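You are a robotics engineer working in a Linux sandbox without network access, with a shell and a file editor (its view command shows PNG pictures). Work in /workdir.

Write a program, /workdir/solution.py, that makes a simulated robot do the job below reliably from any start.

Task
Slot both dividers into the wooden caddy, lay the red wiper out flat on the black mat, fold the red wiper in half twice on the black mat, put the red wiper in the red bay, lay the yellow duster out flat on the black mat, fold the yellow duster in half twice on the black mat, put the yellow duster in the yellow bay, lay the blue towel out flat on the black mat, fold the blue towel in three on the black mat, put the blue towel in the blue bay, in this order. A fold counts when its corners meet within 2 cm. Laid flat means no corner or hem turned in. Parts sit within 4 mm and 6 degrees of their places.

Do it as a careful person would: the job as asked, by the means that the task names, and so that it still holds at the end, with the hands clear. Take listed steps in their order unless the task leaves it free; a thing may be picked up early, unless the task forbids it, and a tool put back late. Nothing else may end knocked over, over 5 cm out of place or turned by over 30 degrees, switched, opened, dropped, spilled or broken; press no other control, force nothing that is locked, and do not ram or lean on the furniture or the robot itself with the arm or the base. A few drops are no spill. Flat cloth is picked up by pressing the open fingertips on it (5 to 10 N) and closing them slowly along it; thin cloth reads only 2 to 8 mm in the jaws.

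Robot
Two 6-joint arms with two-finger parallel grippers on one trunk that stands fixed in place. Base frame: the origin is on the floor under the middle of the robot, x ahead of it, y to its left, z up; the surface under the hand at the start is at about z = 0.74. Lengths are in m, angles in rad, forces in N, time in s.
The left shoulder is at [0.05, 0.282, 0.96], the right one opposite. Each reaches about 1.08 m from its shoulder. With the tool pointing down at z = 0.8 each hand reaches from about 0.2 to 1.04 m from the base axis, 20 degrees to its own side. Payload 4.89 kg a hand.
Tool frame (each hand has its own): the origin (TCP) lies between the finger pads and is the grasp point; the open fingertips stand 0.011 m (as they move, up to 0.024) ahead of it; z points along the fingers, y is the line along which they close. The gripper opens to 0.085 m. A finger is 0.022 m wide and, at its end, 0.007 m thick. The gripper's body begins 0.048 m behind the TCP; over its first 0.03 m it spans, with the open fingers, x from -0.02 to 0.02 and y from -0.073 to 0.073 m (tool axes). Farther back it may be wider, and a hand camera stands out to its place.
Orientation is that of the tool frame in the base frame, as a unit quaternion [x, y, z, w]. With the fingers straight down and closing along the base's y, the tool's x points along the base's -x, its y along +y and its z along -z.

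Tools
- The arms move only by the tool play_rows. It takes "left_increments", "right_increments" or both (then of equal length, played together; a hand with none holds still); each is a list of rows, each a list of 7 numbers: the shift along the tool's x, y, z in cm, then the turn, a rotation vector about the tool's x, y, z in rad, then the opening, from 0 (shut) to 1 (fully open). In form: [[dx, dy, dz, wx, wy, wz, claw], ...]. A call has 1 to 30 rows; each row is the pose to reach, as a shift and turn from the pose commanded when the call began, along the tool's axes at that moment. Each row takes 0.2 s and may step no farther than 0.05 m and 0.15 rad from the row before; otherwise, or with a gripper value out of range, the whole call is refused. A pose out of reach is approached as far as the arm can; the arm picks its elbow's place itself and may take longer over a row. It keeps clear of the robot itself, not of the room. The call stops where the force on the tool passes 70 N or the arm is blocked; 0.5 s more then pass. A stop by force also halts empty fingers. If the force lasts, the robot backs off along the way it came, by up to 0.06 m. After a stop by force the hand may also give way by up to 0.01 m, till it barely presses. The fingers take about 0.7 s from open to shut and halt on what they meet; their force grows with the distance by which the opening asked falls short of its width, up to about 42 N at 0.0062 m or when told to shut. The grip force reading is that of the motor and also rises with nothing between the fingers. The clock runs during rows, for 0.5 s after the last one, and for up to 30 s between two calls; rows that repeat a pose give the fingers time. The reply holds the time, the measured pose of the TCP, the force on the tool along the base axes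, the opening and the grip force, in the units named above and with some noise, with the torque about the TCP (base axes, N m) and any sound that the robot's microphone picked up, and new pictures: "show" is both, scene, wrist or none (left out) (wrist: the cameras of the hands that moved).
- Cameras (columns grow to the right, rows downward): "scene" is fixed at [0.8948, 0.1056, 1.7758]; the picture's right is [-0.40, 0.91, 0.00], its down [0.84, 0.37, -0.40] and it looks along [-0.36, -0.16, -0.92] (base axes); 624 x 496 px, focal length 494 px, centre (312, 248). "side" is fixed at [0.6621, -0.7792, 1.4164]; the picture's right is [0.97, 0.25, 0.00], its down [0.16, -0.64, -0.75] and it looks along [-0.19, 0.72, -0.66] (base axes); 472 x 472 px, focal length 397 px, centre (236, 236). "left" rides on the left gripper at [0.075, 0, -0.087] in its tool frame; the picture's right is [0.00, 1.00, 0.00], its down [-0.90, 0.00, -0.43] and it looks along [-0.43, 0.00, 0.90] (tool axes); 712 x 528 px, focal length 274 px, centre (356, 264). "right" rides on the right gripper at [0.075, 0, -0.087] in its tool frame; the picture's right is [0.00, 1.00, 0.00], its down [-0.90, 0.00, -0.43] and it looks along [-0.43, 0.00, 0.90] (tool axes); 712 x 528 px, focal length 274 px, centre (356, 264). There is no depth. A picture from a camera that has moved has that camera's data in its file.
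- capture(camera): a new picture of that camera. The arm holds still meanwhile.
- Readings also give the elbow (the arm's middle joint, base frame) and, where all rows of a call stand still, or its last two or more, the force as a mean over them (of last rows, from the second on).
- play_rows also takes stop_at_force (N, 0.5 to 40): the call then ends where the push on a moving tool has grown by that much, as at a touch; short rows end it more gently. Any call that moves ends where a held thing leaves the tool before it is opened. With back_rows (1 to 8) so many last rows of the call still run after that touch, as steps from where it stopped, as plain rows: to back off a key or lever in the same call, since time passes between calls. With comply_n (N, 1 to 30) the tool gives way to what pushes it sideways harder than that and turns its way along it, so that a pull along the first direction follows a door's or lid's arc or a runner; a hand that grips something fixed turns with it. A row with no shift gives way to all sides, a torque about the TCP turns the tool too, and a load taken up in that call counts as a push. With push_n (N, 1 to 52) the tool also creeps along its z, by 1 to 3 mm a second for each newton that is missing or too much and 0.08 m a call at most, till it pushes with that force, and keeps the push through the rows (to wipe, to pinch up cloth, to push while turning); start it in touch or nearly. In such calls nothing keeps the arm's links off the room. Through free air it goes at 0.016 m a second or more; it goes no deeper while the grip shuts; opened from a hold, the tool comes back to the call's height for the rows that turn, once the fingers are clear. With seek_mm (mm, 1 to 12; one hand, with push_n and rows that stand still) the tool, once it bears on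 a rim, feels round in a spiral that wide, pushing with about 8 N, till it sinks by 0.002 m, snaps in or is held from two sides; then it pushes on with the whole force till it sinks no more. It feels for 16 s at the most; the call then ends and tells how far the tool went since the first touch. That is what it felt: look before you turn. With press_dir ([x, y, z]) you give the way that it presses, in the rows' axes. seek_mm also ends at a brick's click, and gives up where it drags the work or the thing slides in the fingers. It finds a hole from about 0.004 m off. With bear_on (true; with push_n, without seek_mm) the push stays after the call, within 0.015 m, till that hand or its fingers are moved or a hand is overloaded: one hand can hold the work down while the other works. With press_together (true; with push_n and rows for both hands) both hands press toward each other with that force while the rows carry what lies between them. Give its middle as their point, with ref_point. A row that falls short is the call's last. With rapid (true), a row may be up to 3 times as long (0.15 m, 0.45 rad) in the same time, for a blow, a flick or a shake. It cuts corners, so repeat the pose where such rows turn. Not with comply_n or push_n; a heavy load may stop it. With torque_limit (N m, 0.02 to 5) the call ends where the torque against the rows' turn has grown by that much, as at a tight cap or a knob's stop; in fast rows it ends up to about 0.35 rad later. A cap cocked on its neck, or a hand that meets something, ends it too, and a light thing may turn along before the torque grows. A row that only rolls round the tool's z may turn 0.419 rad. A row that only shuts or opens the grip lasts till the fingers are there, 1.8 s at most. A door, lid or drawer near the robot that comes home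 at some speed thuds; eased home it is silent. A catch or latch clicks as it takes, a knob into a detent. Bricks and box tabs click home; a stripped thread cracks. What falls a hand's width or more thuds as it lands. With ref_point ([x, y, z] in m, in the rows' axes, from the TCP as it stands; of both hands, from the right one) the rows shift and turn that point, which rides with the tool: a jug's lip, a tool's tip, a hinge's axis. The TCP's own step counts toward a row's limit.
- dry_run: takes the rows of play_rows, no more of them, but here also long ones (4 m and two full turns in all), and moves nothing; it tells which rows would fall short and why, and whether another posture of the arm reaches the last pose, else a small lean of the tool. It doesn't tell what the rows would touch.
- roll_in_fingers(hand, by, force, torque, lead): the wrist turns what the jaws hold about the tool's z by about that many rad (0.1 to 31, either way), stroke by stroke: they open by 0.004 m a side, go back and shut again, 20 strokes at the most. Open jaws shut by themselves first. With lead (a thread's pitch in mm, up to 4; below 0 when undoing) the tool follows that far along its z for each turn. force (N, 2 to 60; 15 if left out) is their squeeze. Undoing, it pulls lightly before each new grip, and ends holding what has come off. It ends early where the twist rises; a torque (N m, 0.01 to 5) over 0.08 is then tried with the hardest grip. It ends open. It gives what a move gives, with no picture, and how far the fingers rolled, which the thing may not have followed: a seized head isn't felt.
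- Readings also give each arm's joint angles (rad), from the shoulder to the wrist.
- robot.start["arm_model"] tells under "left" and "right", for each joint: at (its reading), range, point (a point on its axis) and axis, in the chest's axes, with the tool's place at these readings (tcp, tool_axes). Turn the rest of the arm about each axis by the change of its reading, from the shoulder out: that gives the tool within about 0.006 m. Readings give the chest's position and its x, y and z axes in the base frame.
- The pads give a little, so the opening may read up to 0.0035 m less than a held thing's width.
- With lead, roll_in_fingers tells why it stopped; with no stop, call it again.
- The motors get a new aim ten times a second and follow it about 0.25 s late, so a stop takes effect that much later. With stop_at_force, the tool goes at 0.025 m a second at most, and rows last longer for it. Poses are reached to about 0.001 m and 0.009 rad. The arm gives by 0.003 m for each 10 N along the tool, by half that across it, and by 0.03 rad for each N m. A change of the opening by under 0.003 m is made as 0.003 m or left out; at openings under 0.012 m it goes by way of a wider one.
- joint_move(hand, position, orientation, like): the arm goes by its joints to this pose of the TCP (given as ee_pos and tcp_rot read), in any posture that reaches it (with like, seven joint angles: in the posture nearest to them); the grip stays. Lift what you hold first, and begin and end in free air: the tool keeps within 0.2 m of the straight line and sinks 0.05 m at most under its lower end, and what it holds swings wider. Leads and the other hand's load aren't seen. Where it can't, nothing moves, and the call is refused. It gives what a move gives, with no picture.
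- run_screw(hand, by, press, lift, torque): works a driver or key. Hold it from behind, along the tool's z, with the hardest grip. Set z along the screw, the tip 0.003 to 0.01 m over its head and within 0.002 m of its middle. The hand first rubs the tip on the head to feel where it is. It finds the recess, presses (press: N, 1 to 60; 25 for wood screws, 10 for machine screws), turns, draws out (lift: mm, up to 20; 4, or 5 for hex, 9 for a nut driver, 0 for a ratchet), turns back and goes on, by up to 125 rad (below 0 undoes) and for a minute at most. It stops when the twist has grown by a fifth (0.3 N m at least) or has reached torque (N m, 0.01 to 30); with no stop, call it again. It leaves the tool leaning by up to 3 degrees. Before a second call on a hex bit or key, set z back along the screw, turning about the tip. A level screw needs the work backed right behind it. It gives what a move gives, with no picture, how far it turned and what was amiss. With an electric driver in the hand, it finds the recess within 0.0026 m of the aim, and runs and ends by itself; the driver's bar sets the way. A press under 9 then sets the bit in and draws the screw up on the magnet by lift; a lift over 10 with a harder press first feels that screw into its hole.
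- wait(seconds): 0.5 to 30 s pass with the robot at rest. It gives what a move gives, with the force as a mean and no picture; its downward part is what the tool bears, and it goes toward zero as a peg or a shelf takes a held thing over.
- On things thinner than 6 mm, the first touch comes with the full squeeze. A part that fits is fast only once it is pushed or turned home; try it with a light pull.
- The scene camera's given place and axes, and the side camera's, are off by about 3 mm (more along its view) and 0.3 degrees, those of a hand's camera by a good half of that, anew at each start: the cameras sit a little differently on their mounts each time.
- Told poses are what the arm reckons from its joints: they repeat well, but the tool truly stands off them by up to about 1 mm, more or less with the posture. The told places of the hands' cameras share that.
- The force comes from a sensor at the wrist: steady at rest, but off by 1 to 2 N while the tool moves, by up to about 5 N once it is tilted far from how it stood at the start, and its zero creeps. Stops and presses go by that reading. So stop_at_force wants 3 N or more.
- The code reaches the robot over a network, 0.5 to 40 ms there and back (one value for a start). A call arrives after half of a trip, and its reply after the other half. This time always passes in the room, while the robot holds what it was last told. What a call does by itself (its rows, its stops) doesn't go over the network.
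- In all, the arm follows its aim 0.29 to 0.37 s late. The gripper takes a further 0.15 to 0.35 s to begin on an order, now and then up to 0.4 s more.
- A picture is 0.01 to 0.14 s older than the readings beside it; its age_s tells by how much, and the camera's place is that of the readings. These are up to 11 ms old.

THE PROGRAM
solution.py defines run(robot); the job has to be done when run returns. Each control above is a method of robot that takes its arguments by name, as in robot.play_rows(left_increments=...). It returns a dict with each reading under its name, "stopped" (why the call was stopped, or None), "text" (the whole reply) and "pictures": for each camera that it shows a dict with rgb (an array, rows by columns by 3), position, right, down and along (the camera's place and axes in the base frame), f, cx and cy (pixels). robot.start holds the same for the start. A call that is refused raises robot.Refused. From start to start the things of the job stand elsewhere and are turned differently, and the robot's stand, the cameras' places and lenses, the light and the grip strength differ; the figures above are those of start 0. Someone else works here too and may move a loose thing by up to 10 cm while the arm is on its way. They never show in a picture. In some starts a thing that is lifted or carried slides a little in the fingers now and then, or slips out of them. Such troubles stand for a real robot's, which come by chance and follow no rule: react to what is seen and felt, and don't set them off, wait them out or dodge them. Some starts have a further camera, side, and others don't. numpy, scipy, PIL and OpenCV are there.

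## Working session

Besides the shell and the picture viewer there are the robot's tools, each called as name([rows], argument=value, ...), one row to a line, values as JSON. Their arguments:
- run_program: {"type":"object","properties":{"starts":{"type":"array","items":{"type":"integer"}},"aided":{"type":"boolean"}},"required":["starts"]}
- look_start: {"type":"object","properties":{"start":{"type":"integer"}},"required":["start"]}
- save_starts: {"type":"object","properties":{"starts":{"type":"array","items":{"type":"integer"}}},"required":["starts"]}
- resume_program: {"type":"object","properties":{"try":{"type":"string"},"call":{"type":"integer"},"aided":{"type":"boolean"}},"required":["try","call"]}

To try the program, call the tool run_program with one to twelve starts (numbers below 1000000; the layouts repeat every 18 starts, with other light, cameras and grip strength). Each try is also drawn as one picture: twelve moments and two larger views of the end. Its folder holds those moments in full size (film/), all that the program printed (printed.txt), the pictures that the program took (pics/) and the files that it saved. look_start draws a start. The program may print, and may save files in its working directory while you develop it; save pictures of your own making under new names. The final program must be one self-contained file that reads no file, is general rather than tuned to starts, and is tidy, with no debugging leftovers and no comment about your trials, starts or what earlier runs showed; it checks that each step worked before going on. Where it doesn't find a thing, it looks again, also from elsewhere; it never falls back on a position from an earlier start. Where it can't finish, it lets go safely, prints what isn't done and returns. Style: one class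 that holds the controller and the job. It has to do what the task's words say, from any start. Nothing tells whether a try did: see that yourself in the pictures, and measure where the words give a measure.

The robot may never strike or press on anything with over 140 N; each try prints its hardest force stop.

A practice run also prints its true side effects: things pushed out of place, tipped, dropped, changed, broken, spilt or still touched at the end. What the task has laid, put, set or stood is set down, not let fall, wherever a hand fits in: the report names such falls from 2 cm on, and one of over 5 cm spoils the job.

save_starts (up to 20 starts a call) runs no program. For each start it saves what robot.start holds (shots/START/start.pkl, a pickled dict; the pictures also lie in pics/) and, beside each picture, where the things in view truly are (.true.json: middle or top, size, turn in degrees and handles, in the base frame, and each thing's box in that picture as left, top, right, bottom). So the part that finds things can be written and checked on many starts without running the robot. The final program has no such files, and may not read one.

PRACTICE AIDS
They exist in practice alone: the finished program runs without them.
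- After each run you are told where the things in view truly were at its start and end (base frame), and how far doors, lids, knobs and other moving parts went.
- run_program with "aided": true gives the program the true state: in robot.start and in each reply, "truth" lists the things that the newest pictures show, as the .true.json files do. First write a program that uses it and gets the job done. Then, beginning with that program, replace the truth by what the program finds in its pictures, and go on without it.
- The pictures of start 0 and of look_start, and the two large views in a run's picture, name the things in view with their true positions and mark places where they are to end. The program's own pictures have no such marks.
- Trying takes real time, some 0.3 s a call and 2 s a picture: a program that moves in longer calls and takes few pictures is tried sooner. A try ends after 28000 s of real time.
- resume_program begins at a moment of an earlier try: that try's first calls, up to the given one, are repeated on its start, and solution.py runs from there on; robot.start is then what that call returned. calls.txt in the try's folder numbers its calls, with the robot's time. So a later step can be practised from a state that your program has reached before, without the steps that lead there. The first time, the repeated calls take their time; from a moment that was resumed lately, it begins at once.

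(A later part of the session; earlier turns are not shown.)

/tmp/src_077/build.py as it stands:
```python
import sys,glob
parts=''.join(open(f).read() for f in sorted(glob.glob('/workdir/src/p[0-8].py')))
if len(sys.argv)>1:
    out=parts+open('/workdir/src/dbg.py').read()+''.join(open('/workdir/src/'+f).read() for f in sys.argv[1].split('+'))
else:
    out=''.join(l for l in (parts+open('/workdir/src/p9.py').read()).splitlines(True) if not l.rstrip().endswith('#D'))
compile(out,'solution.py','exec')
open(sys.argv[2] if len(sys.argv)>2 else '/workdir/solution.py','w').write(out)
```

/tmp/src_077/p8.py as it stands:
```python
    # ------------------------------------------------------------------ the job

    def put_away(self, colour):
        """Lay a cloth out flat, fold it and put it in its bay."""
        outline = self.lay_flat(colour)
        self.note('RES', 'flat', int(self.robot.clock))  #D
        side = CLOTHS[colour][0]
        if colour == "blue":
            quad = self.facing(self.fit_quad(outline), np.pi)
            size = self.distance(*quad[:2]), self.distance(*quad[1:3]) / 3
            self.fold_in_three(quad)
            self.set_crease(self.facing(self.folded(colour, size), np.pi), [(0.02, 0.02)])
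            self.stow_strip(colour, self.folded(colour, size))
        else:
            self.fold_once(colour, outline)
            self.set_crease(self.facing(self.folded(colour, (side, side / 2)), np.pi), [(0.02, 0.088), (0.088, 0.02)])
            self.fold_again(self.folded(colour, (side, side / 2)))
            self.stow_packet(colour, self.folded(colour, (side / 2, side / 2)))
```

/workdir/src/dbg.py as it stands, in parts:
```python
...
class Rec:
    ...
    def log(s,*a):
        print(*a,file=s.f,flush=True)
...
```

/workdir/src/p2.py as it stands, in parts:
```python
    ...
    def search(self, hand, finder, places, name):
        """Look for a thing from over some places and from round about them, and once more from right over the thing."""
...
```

View /workdir/dev/m.png

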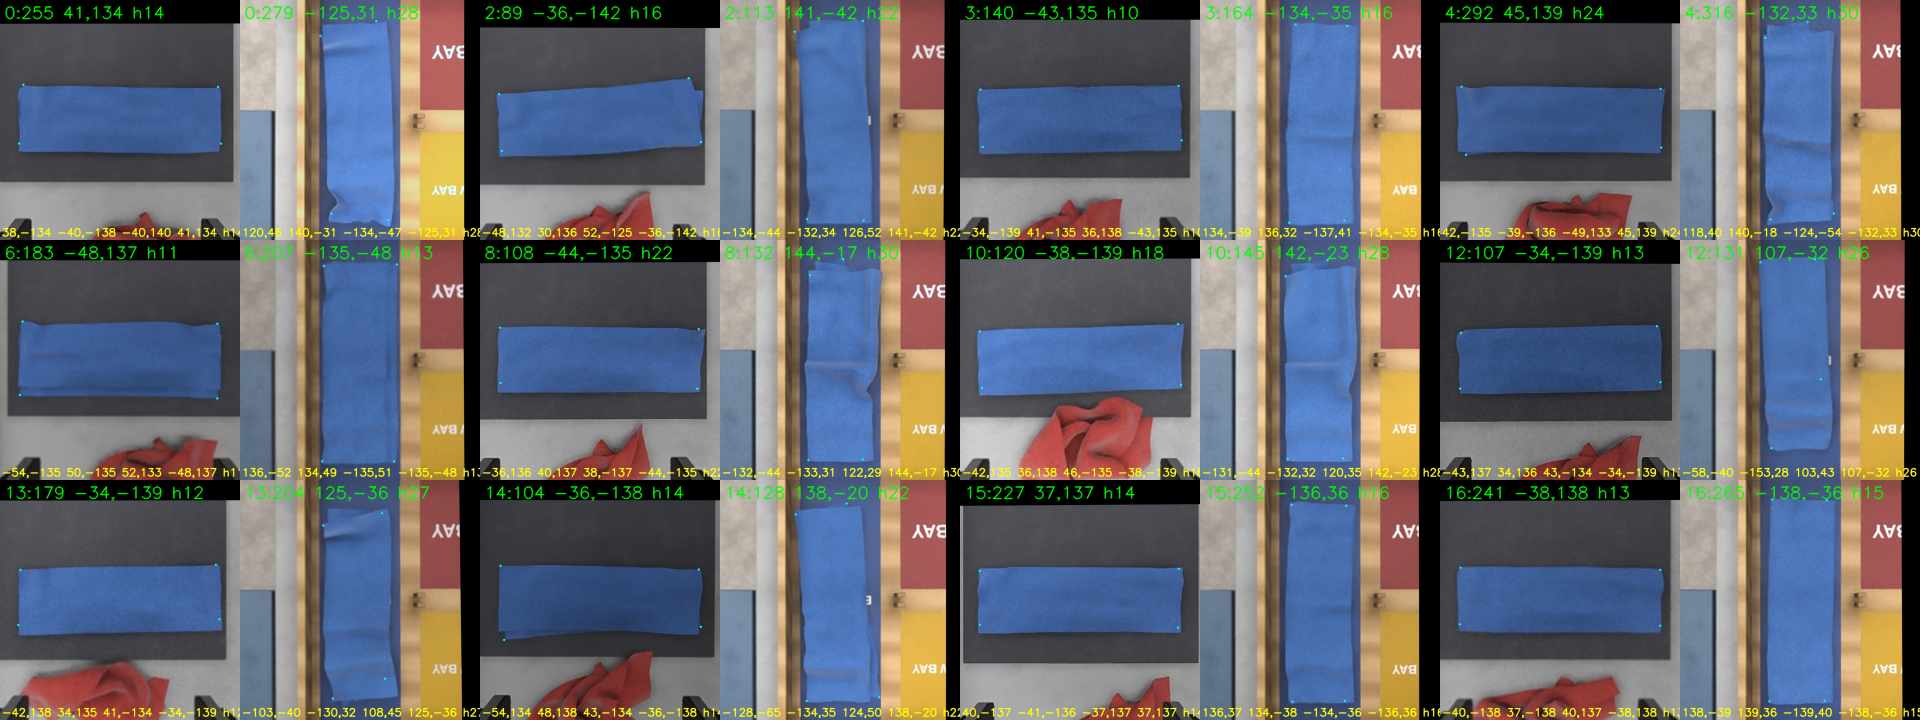

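```bash
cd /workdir
cat > /tmp/k.py <<'EOF'
import glob,cv2,numpy as np
I=[]
for k in (3,15,16,6,0,4,8,10,12,13):
    f=sorted(glob.glob(f'/workdir/runs/124_start{k}/k*.jpg'))[:2]
    for x in f:
        im=cv2.resize(cv2.imread(x),(320,320),interpolation=cv2.INTER_AREA); cv2.putText(im,str(k),(4,20),0,.7,(0,255,0),2); I.append(im)
I+=[I[0]*0]*(-len(I)%6)
cv2.imwrite('/workdir/dev/m.png',np.vstack([np.hstack(I[i:i+6]) for i in range(0,len(I),6)]))
EOF
python3 /tmp/k.py; for k in 3 15 16 6 0 4 8 10 12 13 14; do python3 - <<EOF
import re,numpy as np
L=open('/workdir/runs/124_start$k/log.txt').read().split('\n')
i=next(i for i,l in enumerate(L) if 'FOLD Q2' in l); T=np.array(eval(next(l for l in L[i::-1] if '* truth' in l).split(None,5)[5])); T=T[np.argsort(T[:,1])[:2]]; T=T[np.argsort(T[:,0])]
j=next(j for j in range(i,len(L)) if 'push_n' in L[j]); p=np.array(eval(re.search(r'R (\[.*?\])',L[j])[1]))
print($k,'from end',np.round((p[1]-T[:,1])*1000),'across',np.round((p[0]-T[:,0])*1000),' ; '.join(re.sub(r'.*,(0\.7\d+)\] F\[.*?,.*?,(.*?)\] (o[\d.]+).*',r'\1 F\2 \3',l) for l in L[j:j+5] if 'capture' not in l))
EOF
done
```

```text
3 from end [54. 52.] across [ 44. -35.] 0.7708 F5.6 o28.0 ; 0.7712 F3.8 o27.6 ; 0.7723 F1.3 o7.7 ; 0.7923 F0.5 o5.9
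15 from end [55. 55.] across [ 41. -32.] 0.7709 F7.3 o28.3 ; 0.7715 F2.9 o28.1 ; 0.7719 F2.4 o5.5 ; 0.7909 F-0.5 o5.5
16 from end [54. 55.] across [ 45. -33.] 0.7707 F6.6 o29.1 ; 0.771 F2.4 o28.8 ; 0.7726 F0.1 o5.6 ; 0.7919 F-0.4 o5.6
6 from end [52. 56.] across [ 55. -46.] 0.7708 F5.2 o27.6 ; 0.7713 F2.6 o27.6 ; 0.7722 F1.9 o7.6 ; 0.7911 F-0.9 o7.2
0 from end [52. 58.] across [ 48. -33.] 0.7708 F6.1 o27.2 ; 0.7709 F2.8 o26.8 ; 0.7732 F3.5 o4.8 ; 0.7914 F-0.1 o4.4
4 from end [52. 46.] across [ 46. -48.] 0.7705 F8.0 o28.2 ; 0.7715 F1.7 o27.5 ; 0.7737 F4.0 o6.1 ; 0.7921 F0.1 o4.8
8 from end [54. 53.] across [ 44. -31.] 0.7709 F7.3 o28.8 ; 0.7714 F2.6 o28.4 ; 0.7727 F3.2 o4.0 ; 0.7912 F-0.5 o4.0
10 from end [54. 51.] across [ 43. -35.] 0.7715 F5.9 o28.0 ; 0.7718 F3.5 o28.0 ; 0.773 F2.8 o4.8 ; 0.791 F-0.8 o4.0
12 from end [54. 55.] across [ 40. -36.] 0.7704 F6.7 o28.5 ; 0.7709 F3.0 o28.1 ; 0.7732 F2.1 o4.4 ; 0.7922 F0.2 o4.4
13 from end [55. 58.] across [ 44. -32.] 0.7706 F5.9 o28.9 ; 0.7709 F1.7 o28.6 ; 0.7725 F1.8 o4.4 ; 0.7914 F-1.1 o4.4
14 from end [55. 50.] across [ 48. -54.] 0.7708 F7.5 o27.3 ; 0.7714 F2.1 o26.7 ; 0.7729 F2.1 o9.3 ; 0.7918 F-0.5 o4.3
```

View /workdir/dev/m.png

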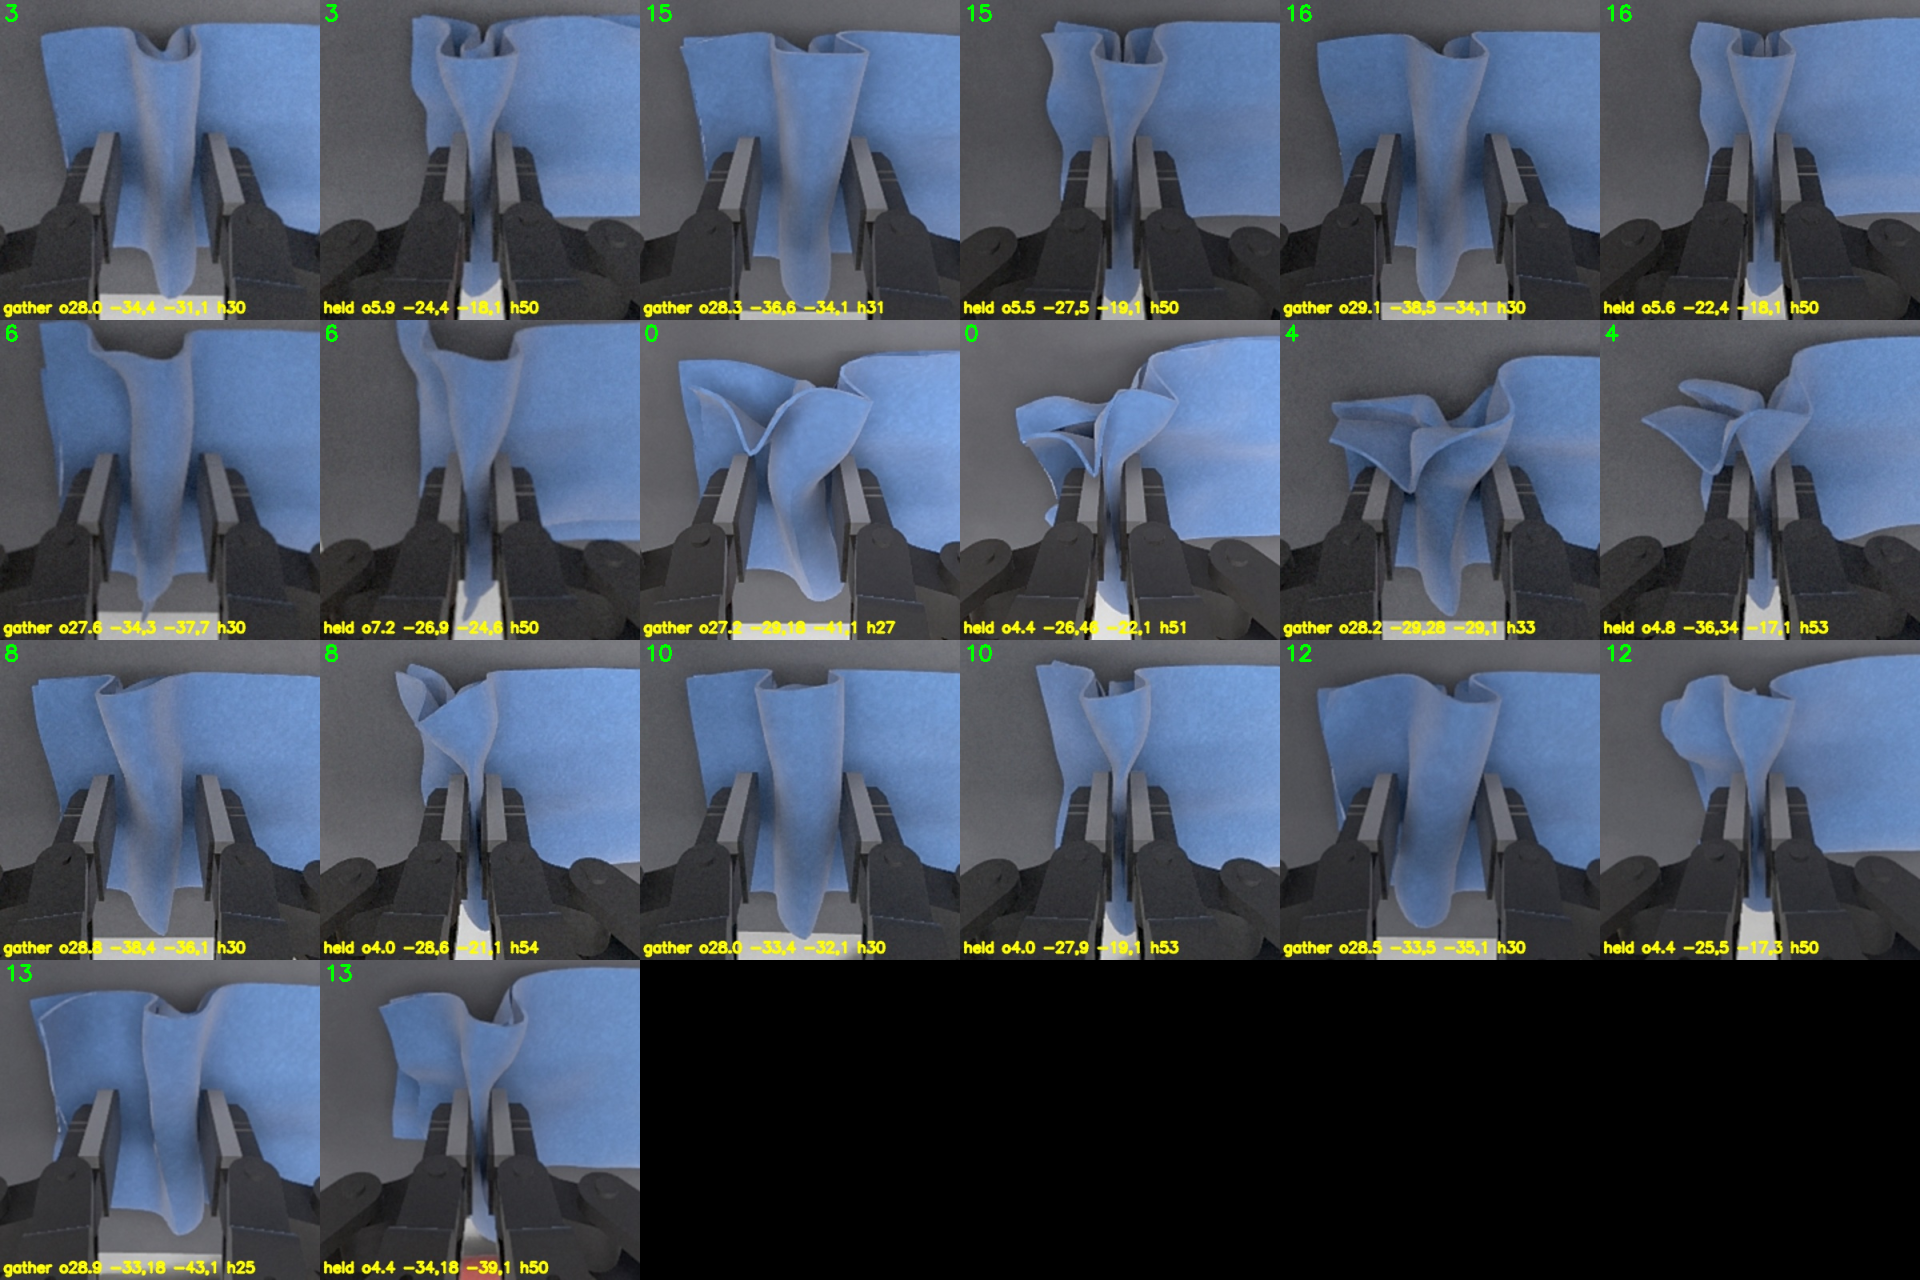

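```bash
cd /workdir; wc -l src/*.py; cat src/p6.py
```

```text
     8 src/build.py
   139 src/dbg.py
    12 src/e102.py
    21 src/e111.py
     8 src/e112.py
    13 src/e115.py
    12 src/e116.py
     7 src/e20.py
    68 src/e21.py
     5 src/e22.py
    14 src/e24.py
    37 src/e25.py
     8 src/e29.py
    34 src/e30.py
    27 src/e31.py
    26 src/e32.py
    34 src/e33.py
    46 src/e39.py
    28 src/e41.py
     6 src/e43.py
     8 src/e45.py
    17 src/e77.py
    52 src/fake.py
     1 src/nil.py
   238 src/p0.py
   161 src/p1.py
   318 src/p2.py
   180 src/p3.py
   123 src/p4.py
   231 src/p5.py
   204 src/p6.py
    64 src/p8.py
    25 src/p9.py
     6 src/x101.py
     9 src/x103.py
    25 src/x108.py
    13 src/x110.py
    18 src/x113.py
     7 src/x117.py
     9 src/x119.py
    52 src/x21.py
    27 src/x39.py
    75 src/x43.py
    28 src/x52.py
    42 src/x54.py
    53 src/x58.py
    23 src/x60.py
    11 src/x62.py
    57 src/x66.py
    41 src/x67.py
    19 src/x68.py
    17 src/x70.py
    19 src/x71.py
    34 src/x72.py
    32 src/x75.py
    14 src/x79.py
    29 src/x80.py
    24 src/x84.py
    35 src/x85.py
    32 src/x87.py
    21 src/x95.py
    30 src/x97.py
    40 src/x98.py
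  3017 total
    # ------------------------------------------------------------------ folding

    def ridge_grips(self, quad, share, inset):
        """Grips for both hands on the line that lies a share of the way in from a quad's first side."""
        first, second = (quad[i] + share * (quad[3 - i] - quad[i]) for i in (0, 1))
        line = self.unit(second - first)
        out = -self.left_of(line)
        return {hand: dict(grip, out=out) for hand, grip in self.abreast(first + line * inset, second - line * inset).items()}

    def check_hold(self, grips, holding):
        if not holding:
            self.put_back(grips)
            raise RuntimeError("a pinch did not take hold")

    def trail_down(self, grips):
        """Trail the two flaps that hang from a held ridge down onto the mat together."""
        self.spy('air')  #D
        path = ((-0.155, 0.12), (-0.15, 0.105), (-0.1, 0.092), (-0.055, 0.076), (-0.01, 0.052), (0.03, 0.028), (0.07, 0.01), (0.095, 0.005))
        return self.trail(grips, self.mat[:2], AHEAD, [(*point, 0.53) for point in path])

    def pinch_ridge(self, quad, share):
        """Pinch up a flat cloth at both ends of the line that lies a share of the way in from its first side."""
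        grips = self.ridge_grips(quad, share, 0.014)
        self.stage(grips)
        self.check_hold(grips, self.pinch(grips) and max(map(self.opening, HANDS)) < WEDGED)
        return grips

    def fold_in_half(self, quad):
        """Hang a cloth from its middle line, which runs like the quad's first side, and lay it down."""
        grips = self.pinch_ridge(quad, 0.5)
        turn, start = self.wrap(np.pi / 2 - self.heading(grips["left"]["point"] - grips["right"]["point"])), self.middle(grips)
        grips = self.carry({hand: dict(grip, out=AHEAD) for hand, grip in grips.items()},
                           [(start - AHEAD * 0.03, turn, 0.06, -0.2), (self.mat[:2] - AHEAD * 0.1, turn, 0.1, -0.2),
                            (self.mat[:2] - AHEAD * 0.13, turn, 0.14, 0)])
        self.tauten(0.02)
        self.pat_down(self.trail_down(grips))

    def fold_again(self, quad):
        """Fold a halved cloth the same way. Its creased end is pinched up, which raises both layers for the other hand."""
        grips = self.ridge_grips(quad, 0.5, 0.014)
        creased = {"left": dict(grips["left"], pitch=0.0)}
        self.stage(creased)
        self.gather(creased, 0.042, 0.014, 2)
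        creased["left"]["pitch"] = -0.5
        self.check_hold(creased, self.close_on(creased, 0.005))
        beside = dict(grips["right"], point=grips["left"]["point"] + self.left_of(grips["left"]["out"]) * 0.055, pitch=-0.15)
        pos, rot, _ = self.hold_at("right", beside, 0.07)
        self.move({"right": [(pos - [0, 0.1, 0], rot, 0.05)]}, **BRISK)
        self.approach({"right": beside}, 0.05, 2)
        self.move({"right": [self.hold_at("right", beside, 0.005 - self.retreat(gap), gap) for gap in (0.03, 0.014)]})
        self.snap('right')  #D
        self.check_hold({"right": beside}, self.close_on({"right": beside}, 0.005))
        self.lay_packet(self.lift(dict(creased, right=beside), self.mat[:2] - AHEAD * 0.13, 0.14))

    def lay_packet(self, grips):
        """Lay a twice folded cloth on the mat, with its last crease standing up for the fingers to get under."""
        grips = self.trail_down(grips)
        self.let_go(self.carry(grips, [(self.middle(grips) - AHEAD * 0.003, 0, 0.006, -0.1)]), topple=False)

    def scoop(self, quad):
        """Slip a finger under the middle of a folded cloth's last crease, which faces ahead, and take hold of it.

        Return the grips, and whether they took hold at the first try.
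        """
        nose, out = quad[:2].mean(0), -self.left_of(self.unit(quad[1] - quad[0]))
        nose = nose - out * np.clip(self.distance(nose, quad[2:].mean(0)) - 0.114, 0.004, 0.015)
        for roll, deeper in ((0.45, 0), (0.55, 0.003), (0.25, 0.007), (0.12, 0.012)):
            grip = dict(point=nose - out * deeper, out=out, yaw=self.heading(out) + np.pi / 2, pitch=0.0, roll=roll)
            path = [(0.032, 0.06, 0.039), (0.008, 0.012, 0.039), *[(0.005, 0.0005, 0.039)] * 2,
                    *[(0.002, 0.0005, 0.039)] * 2, *[(0, 0.001, 0.018)] * 3]
            self.stage({"right": grip})
            self.move({"right": [self.hold_at("right", dict(grip, point=grip["point"] + out * ahead), height, gap)  #D
                                 for ahead, height, gap in path[:6]]}); self.snap('right', 's'); path = path[5:]  #D
            self.move({"right": [self.hold_at("right", dict(grip, point=grip["point"] + out * ahead), height, gap)
                                 for ahead, height, gap in path]})
            if self.close_on({"right": grip}, 0.004):
                self.snap('right', 's')  #D
                if self.opening("right") < WEDGED:
                    return {"right": grip}, not deeper
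                self.let_go(self.trail({"right": grip}, grip["point"], out, [(0.008, 0.005, roll), (0.005, 0.005, -0.6)]), topple=False)
        raise RuntimeError("the folded cloth cannot be taken up")

    def extent(self, colour, hand, grip):
        """How far the cloth on the mat reaches behind and ahead of a grip, as the hand over it sees it."""
        ticks = np.arange(-0.145, 0.145, 0.0005)
        grid = grip["point"] + ticks[:, None, None] * grip["out"] + np.linspace(-0.022, 0.022, 45)[:, None] * self.left_of(grip["out"])
        mask = self.colour_mask(self.sample(self.picture(hand), np.dstack([grid, np.full(grid.shape[:2], self.mat[2] + 0.002)])), colour)
        covered = ticks[mask.sum(1) > 3]
        return np.array([covered.min(initial=0), covered.max(initial=0)])

    def fold_in_three(self, colour, quad):
        """Pinch up the line a third of the way in from a quad's first side and lay it on the opposite hem."""
        grips = self.pinch_ridge(quad, 0.35)
        start, end = self.middle(grips), quad[2:].mean(0)
        way = self.unit(end - start)
        path = [(0.063 * (1 - np.cos(angle)), 0.008 + 0.06 * np.sin(angle), 0.18 * angle) for angle in (0.8, 1.2, 1.6, 2, 2.3, 2.3, 2.3)]
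        grips = self.trail(grips, start, way, path, step=0.02)
        hem = {hand: grip["point"] + way * self.extent(colour, hand, grip)[1] for hand, grip in grips.items()}
        self.note('FOLD', *[int((hem[h] - grips[h]["point"]) @ way * 1000) for h in HANDS])  #D
        turn = self.wrap(self.heading(hem["left"] - hem["right"]) - self.heading(grips["left"]["point"] - grips["right"]["point"]))
        goal = (hem["left"] + hem["right"]) / 2 - way * self.V
        self.pat_down(self.carry(grips, [(goal - way * 0.003, turn, 0.025, 0.5), (goal, turn, 0.007, 0.55)], step=0.015))

    def let_go(self, grips, topple=True):
        """Open a little and draw the fingers off: ahead, so that the held crease topples, or along themselves."""
        self.spy('down')  #D
        routes = {}
        for hand, grip in grips.items():
            opened = self.pos[hand] + UP * 0.002
            away = self.at(grip["out"] * 0.035, 0.012) if topple else -self.rot[hand].apply(UP * 0.035)
            routes[hand] = [(None, None, 0.017), opened, opened, opened, opened + away, opened + away + UP * 0.02]
        self.move(routes, step=0.02)
        self.leave(grips)

    def pat_down(self, grips):
        """Let go of a crease, push it over and press it flat."""
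        self.let_go(grips)
        out, (left, right) = grips["left"]["out"], (grips[hand]["point"] for hand in HANDS)
        pats = [{"left": dict(point=left + share * (right - left) + out * 0.015, out=out, slant=out,
                              yaw=self.heading(out), pitch=0.0)} for share in (0.2, 0.8)]
        self.stage(pats[0])
        for pat in pats:
            self.press(pat, 6, gap=0.08)
            self.rise(pat, 0.07)

    def folded(self, colour, size, slack):
        """The quad of a folded cloth, its first side facing ahead, if its size and its shape are true within the two slacks."""
        outline = self.look_at_cloth(colour, (0.11, 0, 0.19))
        flaws = self.survey(colour, outline)
        sides = np.linalg.norm(flaws["quad"] - np.roll(flaws["quad"], -1, 0), axis=1)
        self.judge(sides, flaws)  #D
        errors = np.abs(sides - np.tile(size, 2)).max(), flaws["astray"]
        if np.any(errors > np.multiply(slack, self.leniency)) or not self.on_mat(outline):
            raise RuntimeError(f"the corners of the {colour} cloth do not meet")
        return flaws["quad"]

    def finished(self, colour):
        """The quad of a cloth after its last fold. Its creases make it look a little larger."""
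        if colour == "blue":
            return self.folded(colour, np.divide(CLOTHS[colour][::-1], (1, 3)) + (0.004, 0.008), (0.009, 0.0075))
        return self.folded(colour, np.divide(CLOTHS[colour], 2) + 0.0015, (0.007, 0.0055))

    # ------------------------------------------------------------------ stowing

    def hang_at(self, grips, length, point, way):
        """Lift a held cloth that hangs this long, and bring it over a point from which it can trail the given way."""
        out = grips["right"]["out"]
        start, turn = self.middle(grips), self.wrap(self.heading(way) - self.heading(out))
        self.carry(grips, [(start - out * length * back, 0, length * up + over)
                           for back, up, over in ((0.1, 0.5, 0), (0.7, 1, 0), (0.8, 1, 0.065))], step=0.03)
        return self.carry(grips, [(point, turn, length + over, 0.45) for over in (0.065, 0.025)], beat=SWING)

    def draw_into_bay(self, grips, colour, length, path):
        """Trail a held cloth over the near wall of its bay, from which the path is reckoned."""
        x, y, size, _ = PATCHES[colour]
        wall, way = self.placed(self.caddy, (x - size / 2 - 0.01, y)), self.toward(self.caddy[2])
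        grips = self.hang_at(grips, length, wall - way * 0.05, way)
        self.spy('air')  #D
        return self.trail(grips, wall, way, path)

    def stow_packet(self, colour, quad):
        """Put a twice folded cloth in its bay. If taking it up may have disturbed it, it is first laid down and checked again."""
        grips, at_once = self.scoop(quad)
        if not at_once:
            self.lay_packet(self.hang_at(grips, 0.112, self.mat[:2] - AHEAD * 0.14, AHEAD))
            grips, _ = self.scoop(self.finished(colour))
        path = ((-0.025, 0.122, 0.5), (0.02, 0.1, 0.5), (0.07, 0.06, 0.5), (0.11, 0.024, 0.42), (0.126, 0.009, 0.27))
        self.let_go(self.draw_into_bay(grips, colour, 0.112, path), topple=False)

    def pinch_strip(self, colour, quad):
        """Pinch up all layers of a cloth that is folded in three, near its right end."""
        for inset in (0.0585, 0.0555, 0.0615):
            end = self.facing(quad, -np.pi / 2)[:2].mean(0)
            out = self.unit(end - quad.mean(0))
            grips = {"right": dict(point=end - out * inset, out=out, yaw=self.heading(out) + np.pi / 2, pitch=0.0)}
            self.stage(grips)
            self.gather(grips, 0.069, 0.029, 3)
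            self.look('gather')  #D
            if self.close_on(grips, 0.005) and 0.003 < self.opening("right") < 0.0085:
                self.look('held')  #D
                return grips
            self.look('bad')  #D
            self.go("right", self.pos["right"] - UP * 0.016, may_slip=True)
            self.press_out(out)
            quad = self.finished(colour)
        raise RuntimeError("the folded cloth cannot be taken up")

    def press_out(self, way):
        """Let go of a thick ridge, press the fingers down beside it and draw it flat, the given way."""
        gaps = np.r_[[0.016] * 5, np.linspace(0.016, 0.068, 9)]
        self.go("right", gap=gaps[0])
        self.play({"right": [(self.pos["right"] + self.at(way * (gap - gaps[0]) / 2, -self.retreat(gap)), self.rot["right"], ahead)
                             for gap, ahead in zip(gaps, [*gaps[1:], gaps[-1]])]}, push_n=6)
        self.look('wide')  #D
        self.rise(["right"])

    def stow_strip(self, colour, quad):
        """Draw a cloth that is folded in three along its bay, and set the held end down pointing ahead."""
        path = ((0.04, 0.2, 0.2), (0.15, 0.1, 0), (0.22, 0.05, -0.2))
        grips, way = self.draw_into_bay(self.pinch_strip(colour, quad), colour, 0.21, path), self.toward(self.caddy[2])
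        path = ((0.015, 0.04, -0.55), (0.028, 0.025, -0.55), (0.02, 0.01, -0.45), (0.02, 0.008, 0))
        self.trail(grips, self.middle(grips), way, path, step=0.015)
        self.spy('down')  #D
        self.press_out(way)
```

```bash
cd /workdir; cat src/p8.py src/p9.py; cat src/build.py; cat dev/v.sh dev/s.sh
```

```text
    def lies_in_bay(self, colour):
        """Whether a cloth covers the label of its bay, and the outline of what lies of it elsewhere on the caddy."""
        bay = PATCHES[colour]
        centre = self.at(self.placed(self.caddy, bay), FLOOR)
        self.move({"left": [self.aside("left")]}, **BRISK)
        pic = self.look_from("right", self.placed(self.caddy, (bay[0], bay[1] - 0.06)), TABLE + 0.3, self.caddy[2] - np.pi / 2)
        self.inbay(pic, centre)  #D
        covered = np.mean(self.shades(self.top_view(pic, centre, 0.025))[1] < 0.22) < 0.01
        mask = np.uint8(self.colour_mask(self.top_view(pic, centre, 0.36), colour, 0.55))
        self.blank(mask, pic, centre, 0.001, np.add(bay, (0, 0, 0.026, 0.026)), (FLOOR, RIM))
        for outline in self.outlines(self.wider_than(mask, 7), centre, 0.36, least=0.0002):
            if np.all(np.abs(self.local(self.caddy, outline)) < np.array(CADDY[2:]) / 2 + 0.025, axis=1).any():
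                return covered, outline
        return covered, None

    def fetch_back(self, colour):
        """Lift a cloth out of the caddy, if it lies in it or on it. True if it is then in the right hand."""
        covered, stray = self.lies_in_bay(colour)
        if not covered and stray is None:
            return False
        near = np.array(PATCHES[colour][:2]) if stray is None else self.local(self.caddy, stray.mean(0))
        places = [np.clip(near, *self.box_corners(np.subtract(bay, (0, 0, 0.06, 0.06)))[::2])
                  for bay in ([PATCHES[colour]] if covered else PATCHES.values())]
        point = self.placed(self.caddy, min(places, key=lambda place: self.distance(place, near)))
        grips = {"right": dict(point=point, out=np.zeros(2), yaw=self.caddy[2], pitch=0.0)}
        self.stage(grips)
        self.go("right", *self.hold_at("right", grips["right"], 0.07, PINCH))
        self.go("right", *self.hold_at("right", grips["right"], 0.004, PINCH), stop_at_force=4)
        self.play({"right": [(self.pos["right"], self.rot["right"], gap) for gap in [PINCH] * 4 + [0.0] * 2]}, True, push_n=6)
        return self.lifts(grips)

    # ------------------------------------------------------------------ the job

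    def fold(self, colour, outline):
        """Fold a cloth that lies flat, and return the quad that it then covers."""
        quad = self.fit_quad(outline)
        if colour == "blue":
            self.fold_in_three(colour, self.facing(quad, np.pi))
        else:
            self.fold_in_half(self.facing(quad, 0))
            quad = self.folded(colour, np.divide(CLOTHS[colour], (1, 2)) + 0.0015, (0.008, 0.006))
            self.fold_again(self.facing(quad, np.pi / 2))
        return self.finished(colour)

    def put_away(self, colour):
        """Lay a cloth out flat, fold it and put it in its bay. If a step fails, begin again on the mat."""
        for leniency in (1, 1, 1, 1.1, 1.2, 1.3, 1.6, 2):
            self.leniency, stowing = leniency, False
            try:
                outline = self.lay_flat(colour)
                self.note('RES', 'flat', int(self.robot.clock))  #D
                quad, stowing = self.fold(colour, outline), True
                self.find_caddy()
                (self.stow_strip if colour == "blue" else self.stow_packet)(colour, quad)
                covered, stray = self.lies_in_bay(colour)
                if covered and stray is None:
                    return
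                raise RuntimeError(f"the {colour} cloth does not lie in its bay")
            except RuntimeError as trouble:
                self.set_down(trouble)
                if stowing and self.fetch_back(colour):
                    self.set_down(f"the {colour} cloth goes back to the mat")
        raise RuntimeError(f"the {colour} cloth could not be folded and stowed")

    def work(self):
        """Do the steps in their order, and tell what is left undone."""
        steps = [(f"slot in the {name} divider", self.slot_divider, name) for name in SLOTS]
        steps += [(f"lay out, fold and stow the {colour} cloth", self.put_away, colour) for colour in CLOTHS]
        undone = []
        for title, step, which in steps:
            try:
                if self.caddy is None:
                    self.find_mat()
                    self.find_caddy()
                step(which)
                self.note('RES', 'done', which, int(self.robot.clock))  #D
            except (RuntimeError, self.robot.Refused) as trouble:
                undone.append(f"{title} ({trouble})")
                self.note('TROUBLE', 'UNDONE', trouble)  #D
                with contextlib.suppress(RuntimeError, self.robot.Refused):
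                    self.set_down(trouble)
        with contextlib.suppress(RuntimeError, self.robot.Refused):
            self.rise(HANDS, 0.25)
        print("not done: " + "; ".join(undone) if undone else "all done")


def run(robot):
    CaddyJob(robot).work()
import sys,glob
parts=''.join(open(f).read() for f in sorted(glob.glob('/workdir/src/p[0-9].py')))
if len(sys.argv)>1:
    out=parts+open('/workdir/src/dbg.py').read()+''.join(open('/workdir/src/'+f).read() for f in sys.argv[1].split('+'))
else:
    out=''.join(l for l in parts.splitlines(True) if not l.rstrip().endswith('#D'))
compile(out,'solution.py','exec')
open(sys.argv[2] if len(sys.argv)>2 else '/workdir/solution.py','w').write(out)
cd /workdir; python3 src/build.py $1; shift; for a in "$@"; do echo "$a" >> solution.py; done
sh /workdir/dev/v.sh x119.py "MOUNTS={'left':np.array([-0.0018, -0.0011, 0.0012]),'right':np.array([0.0017, 0.0012, -0.0002])}" "$@"
```

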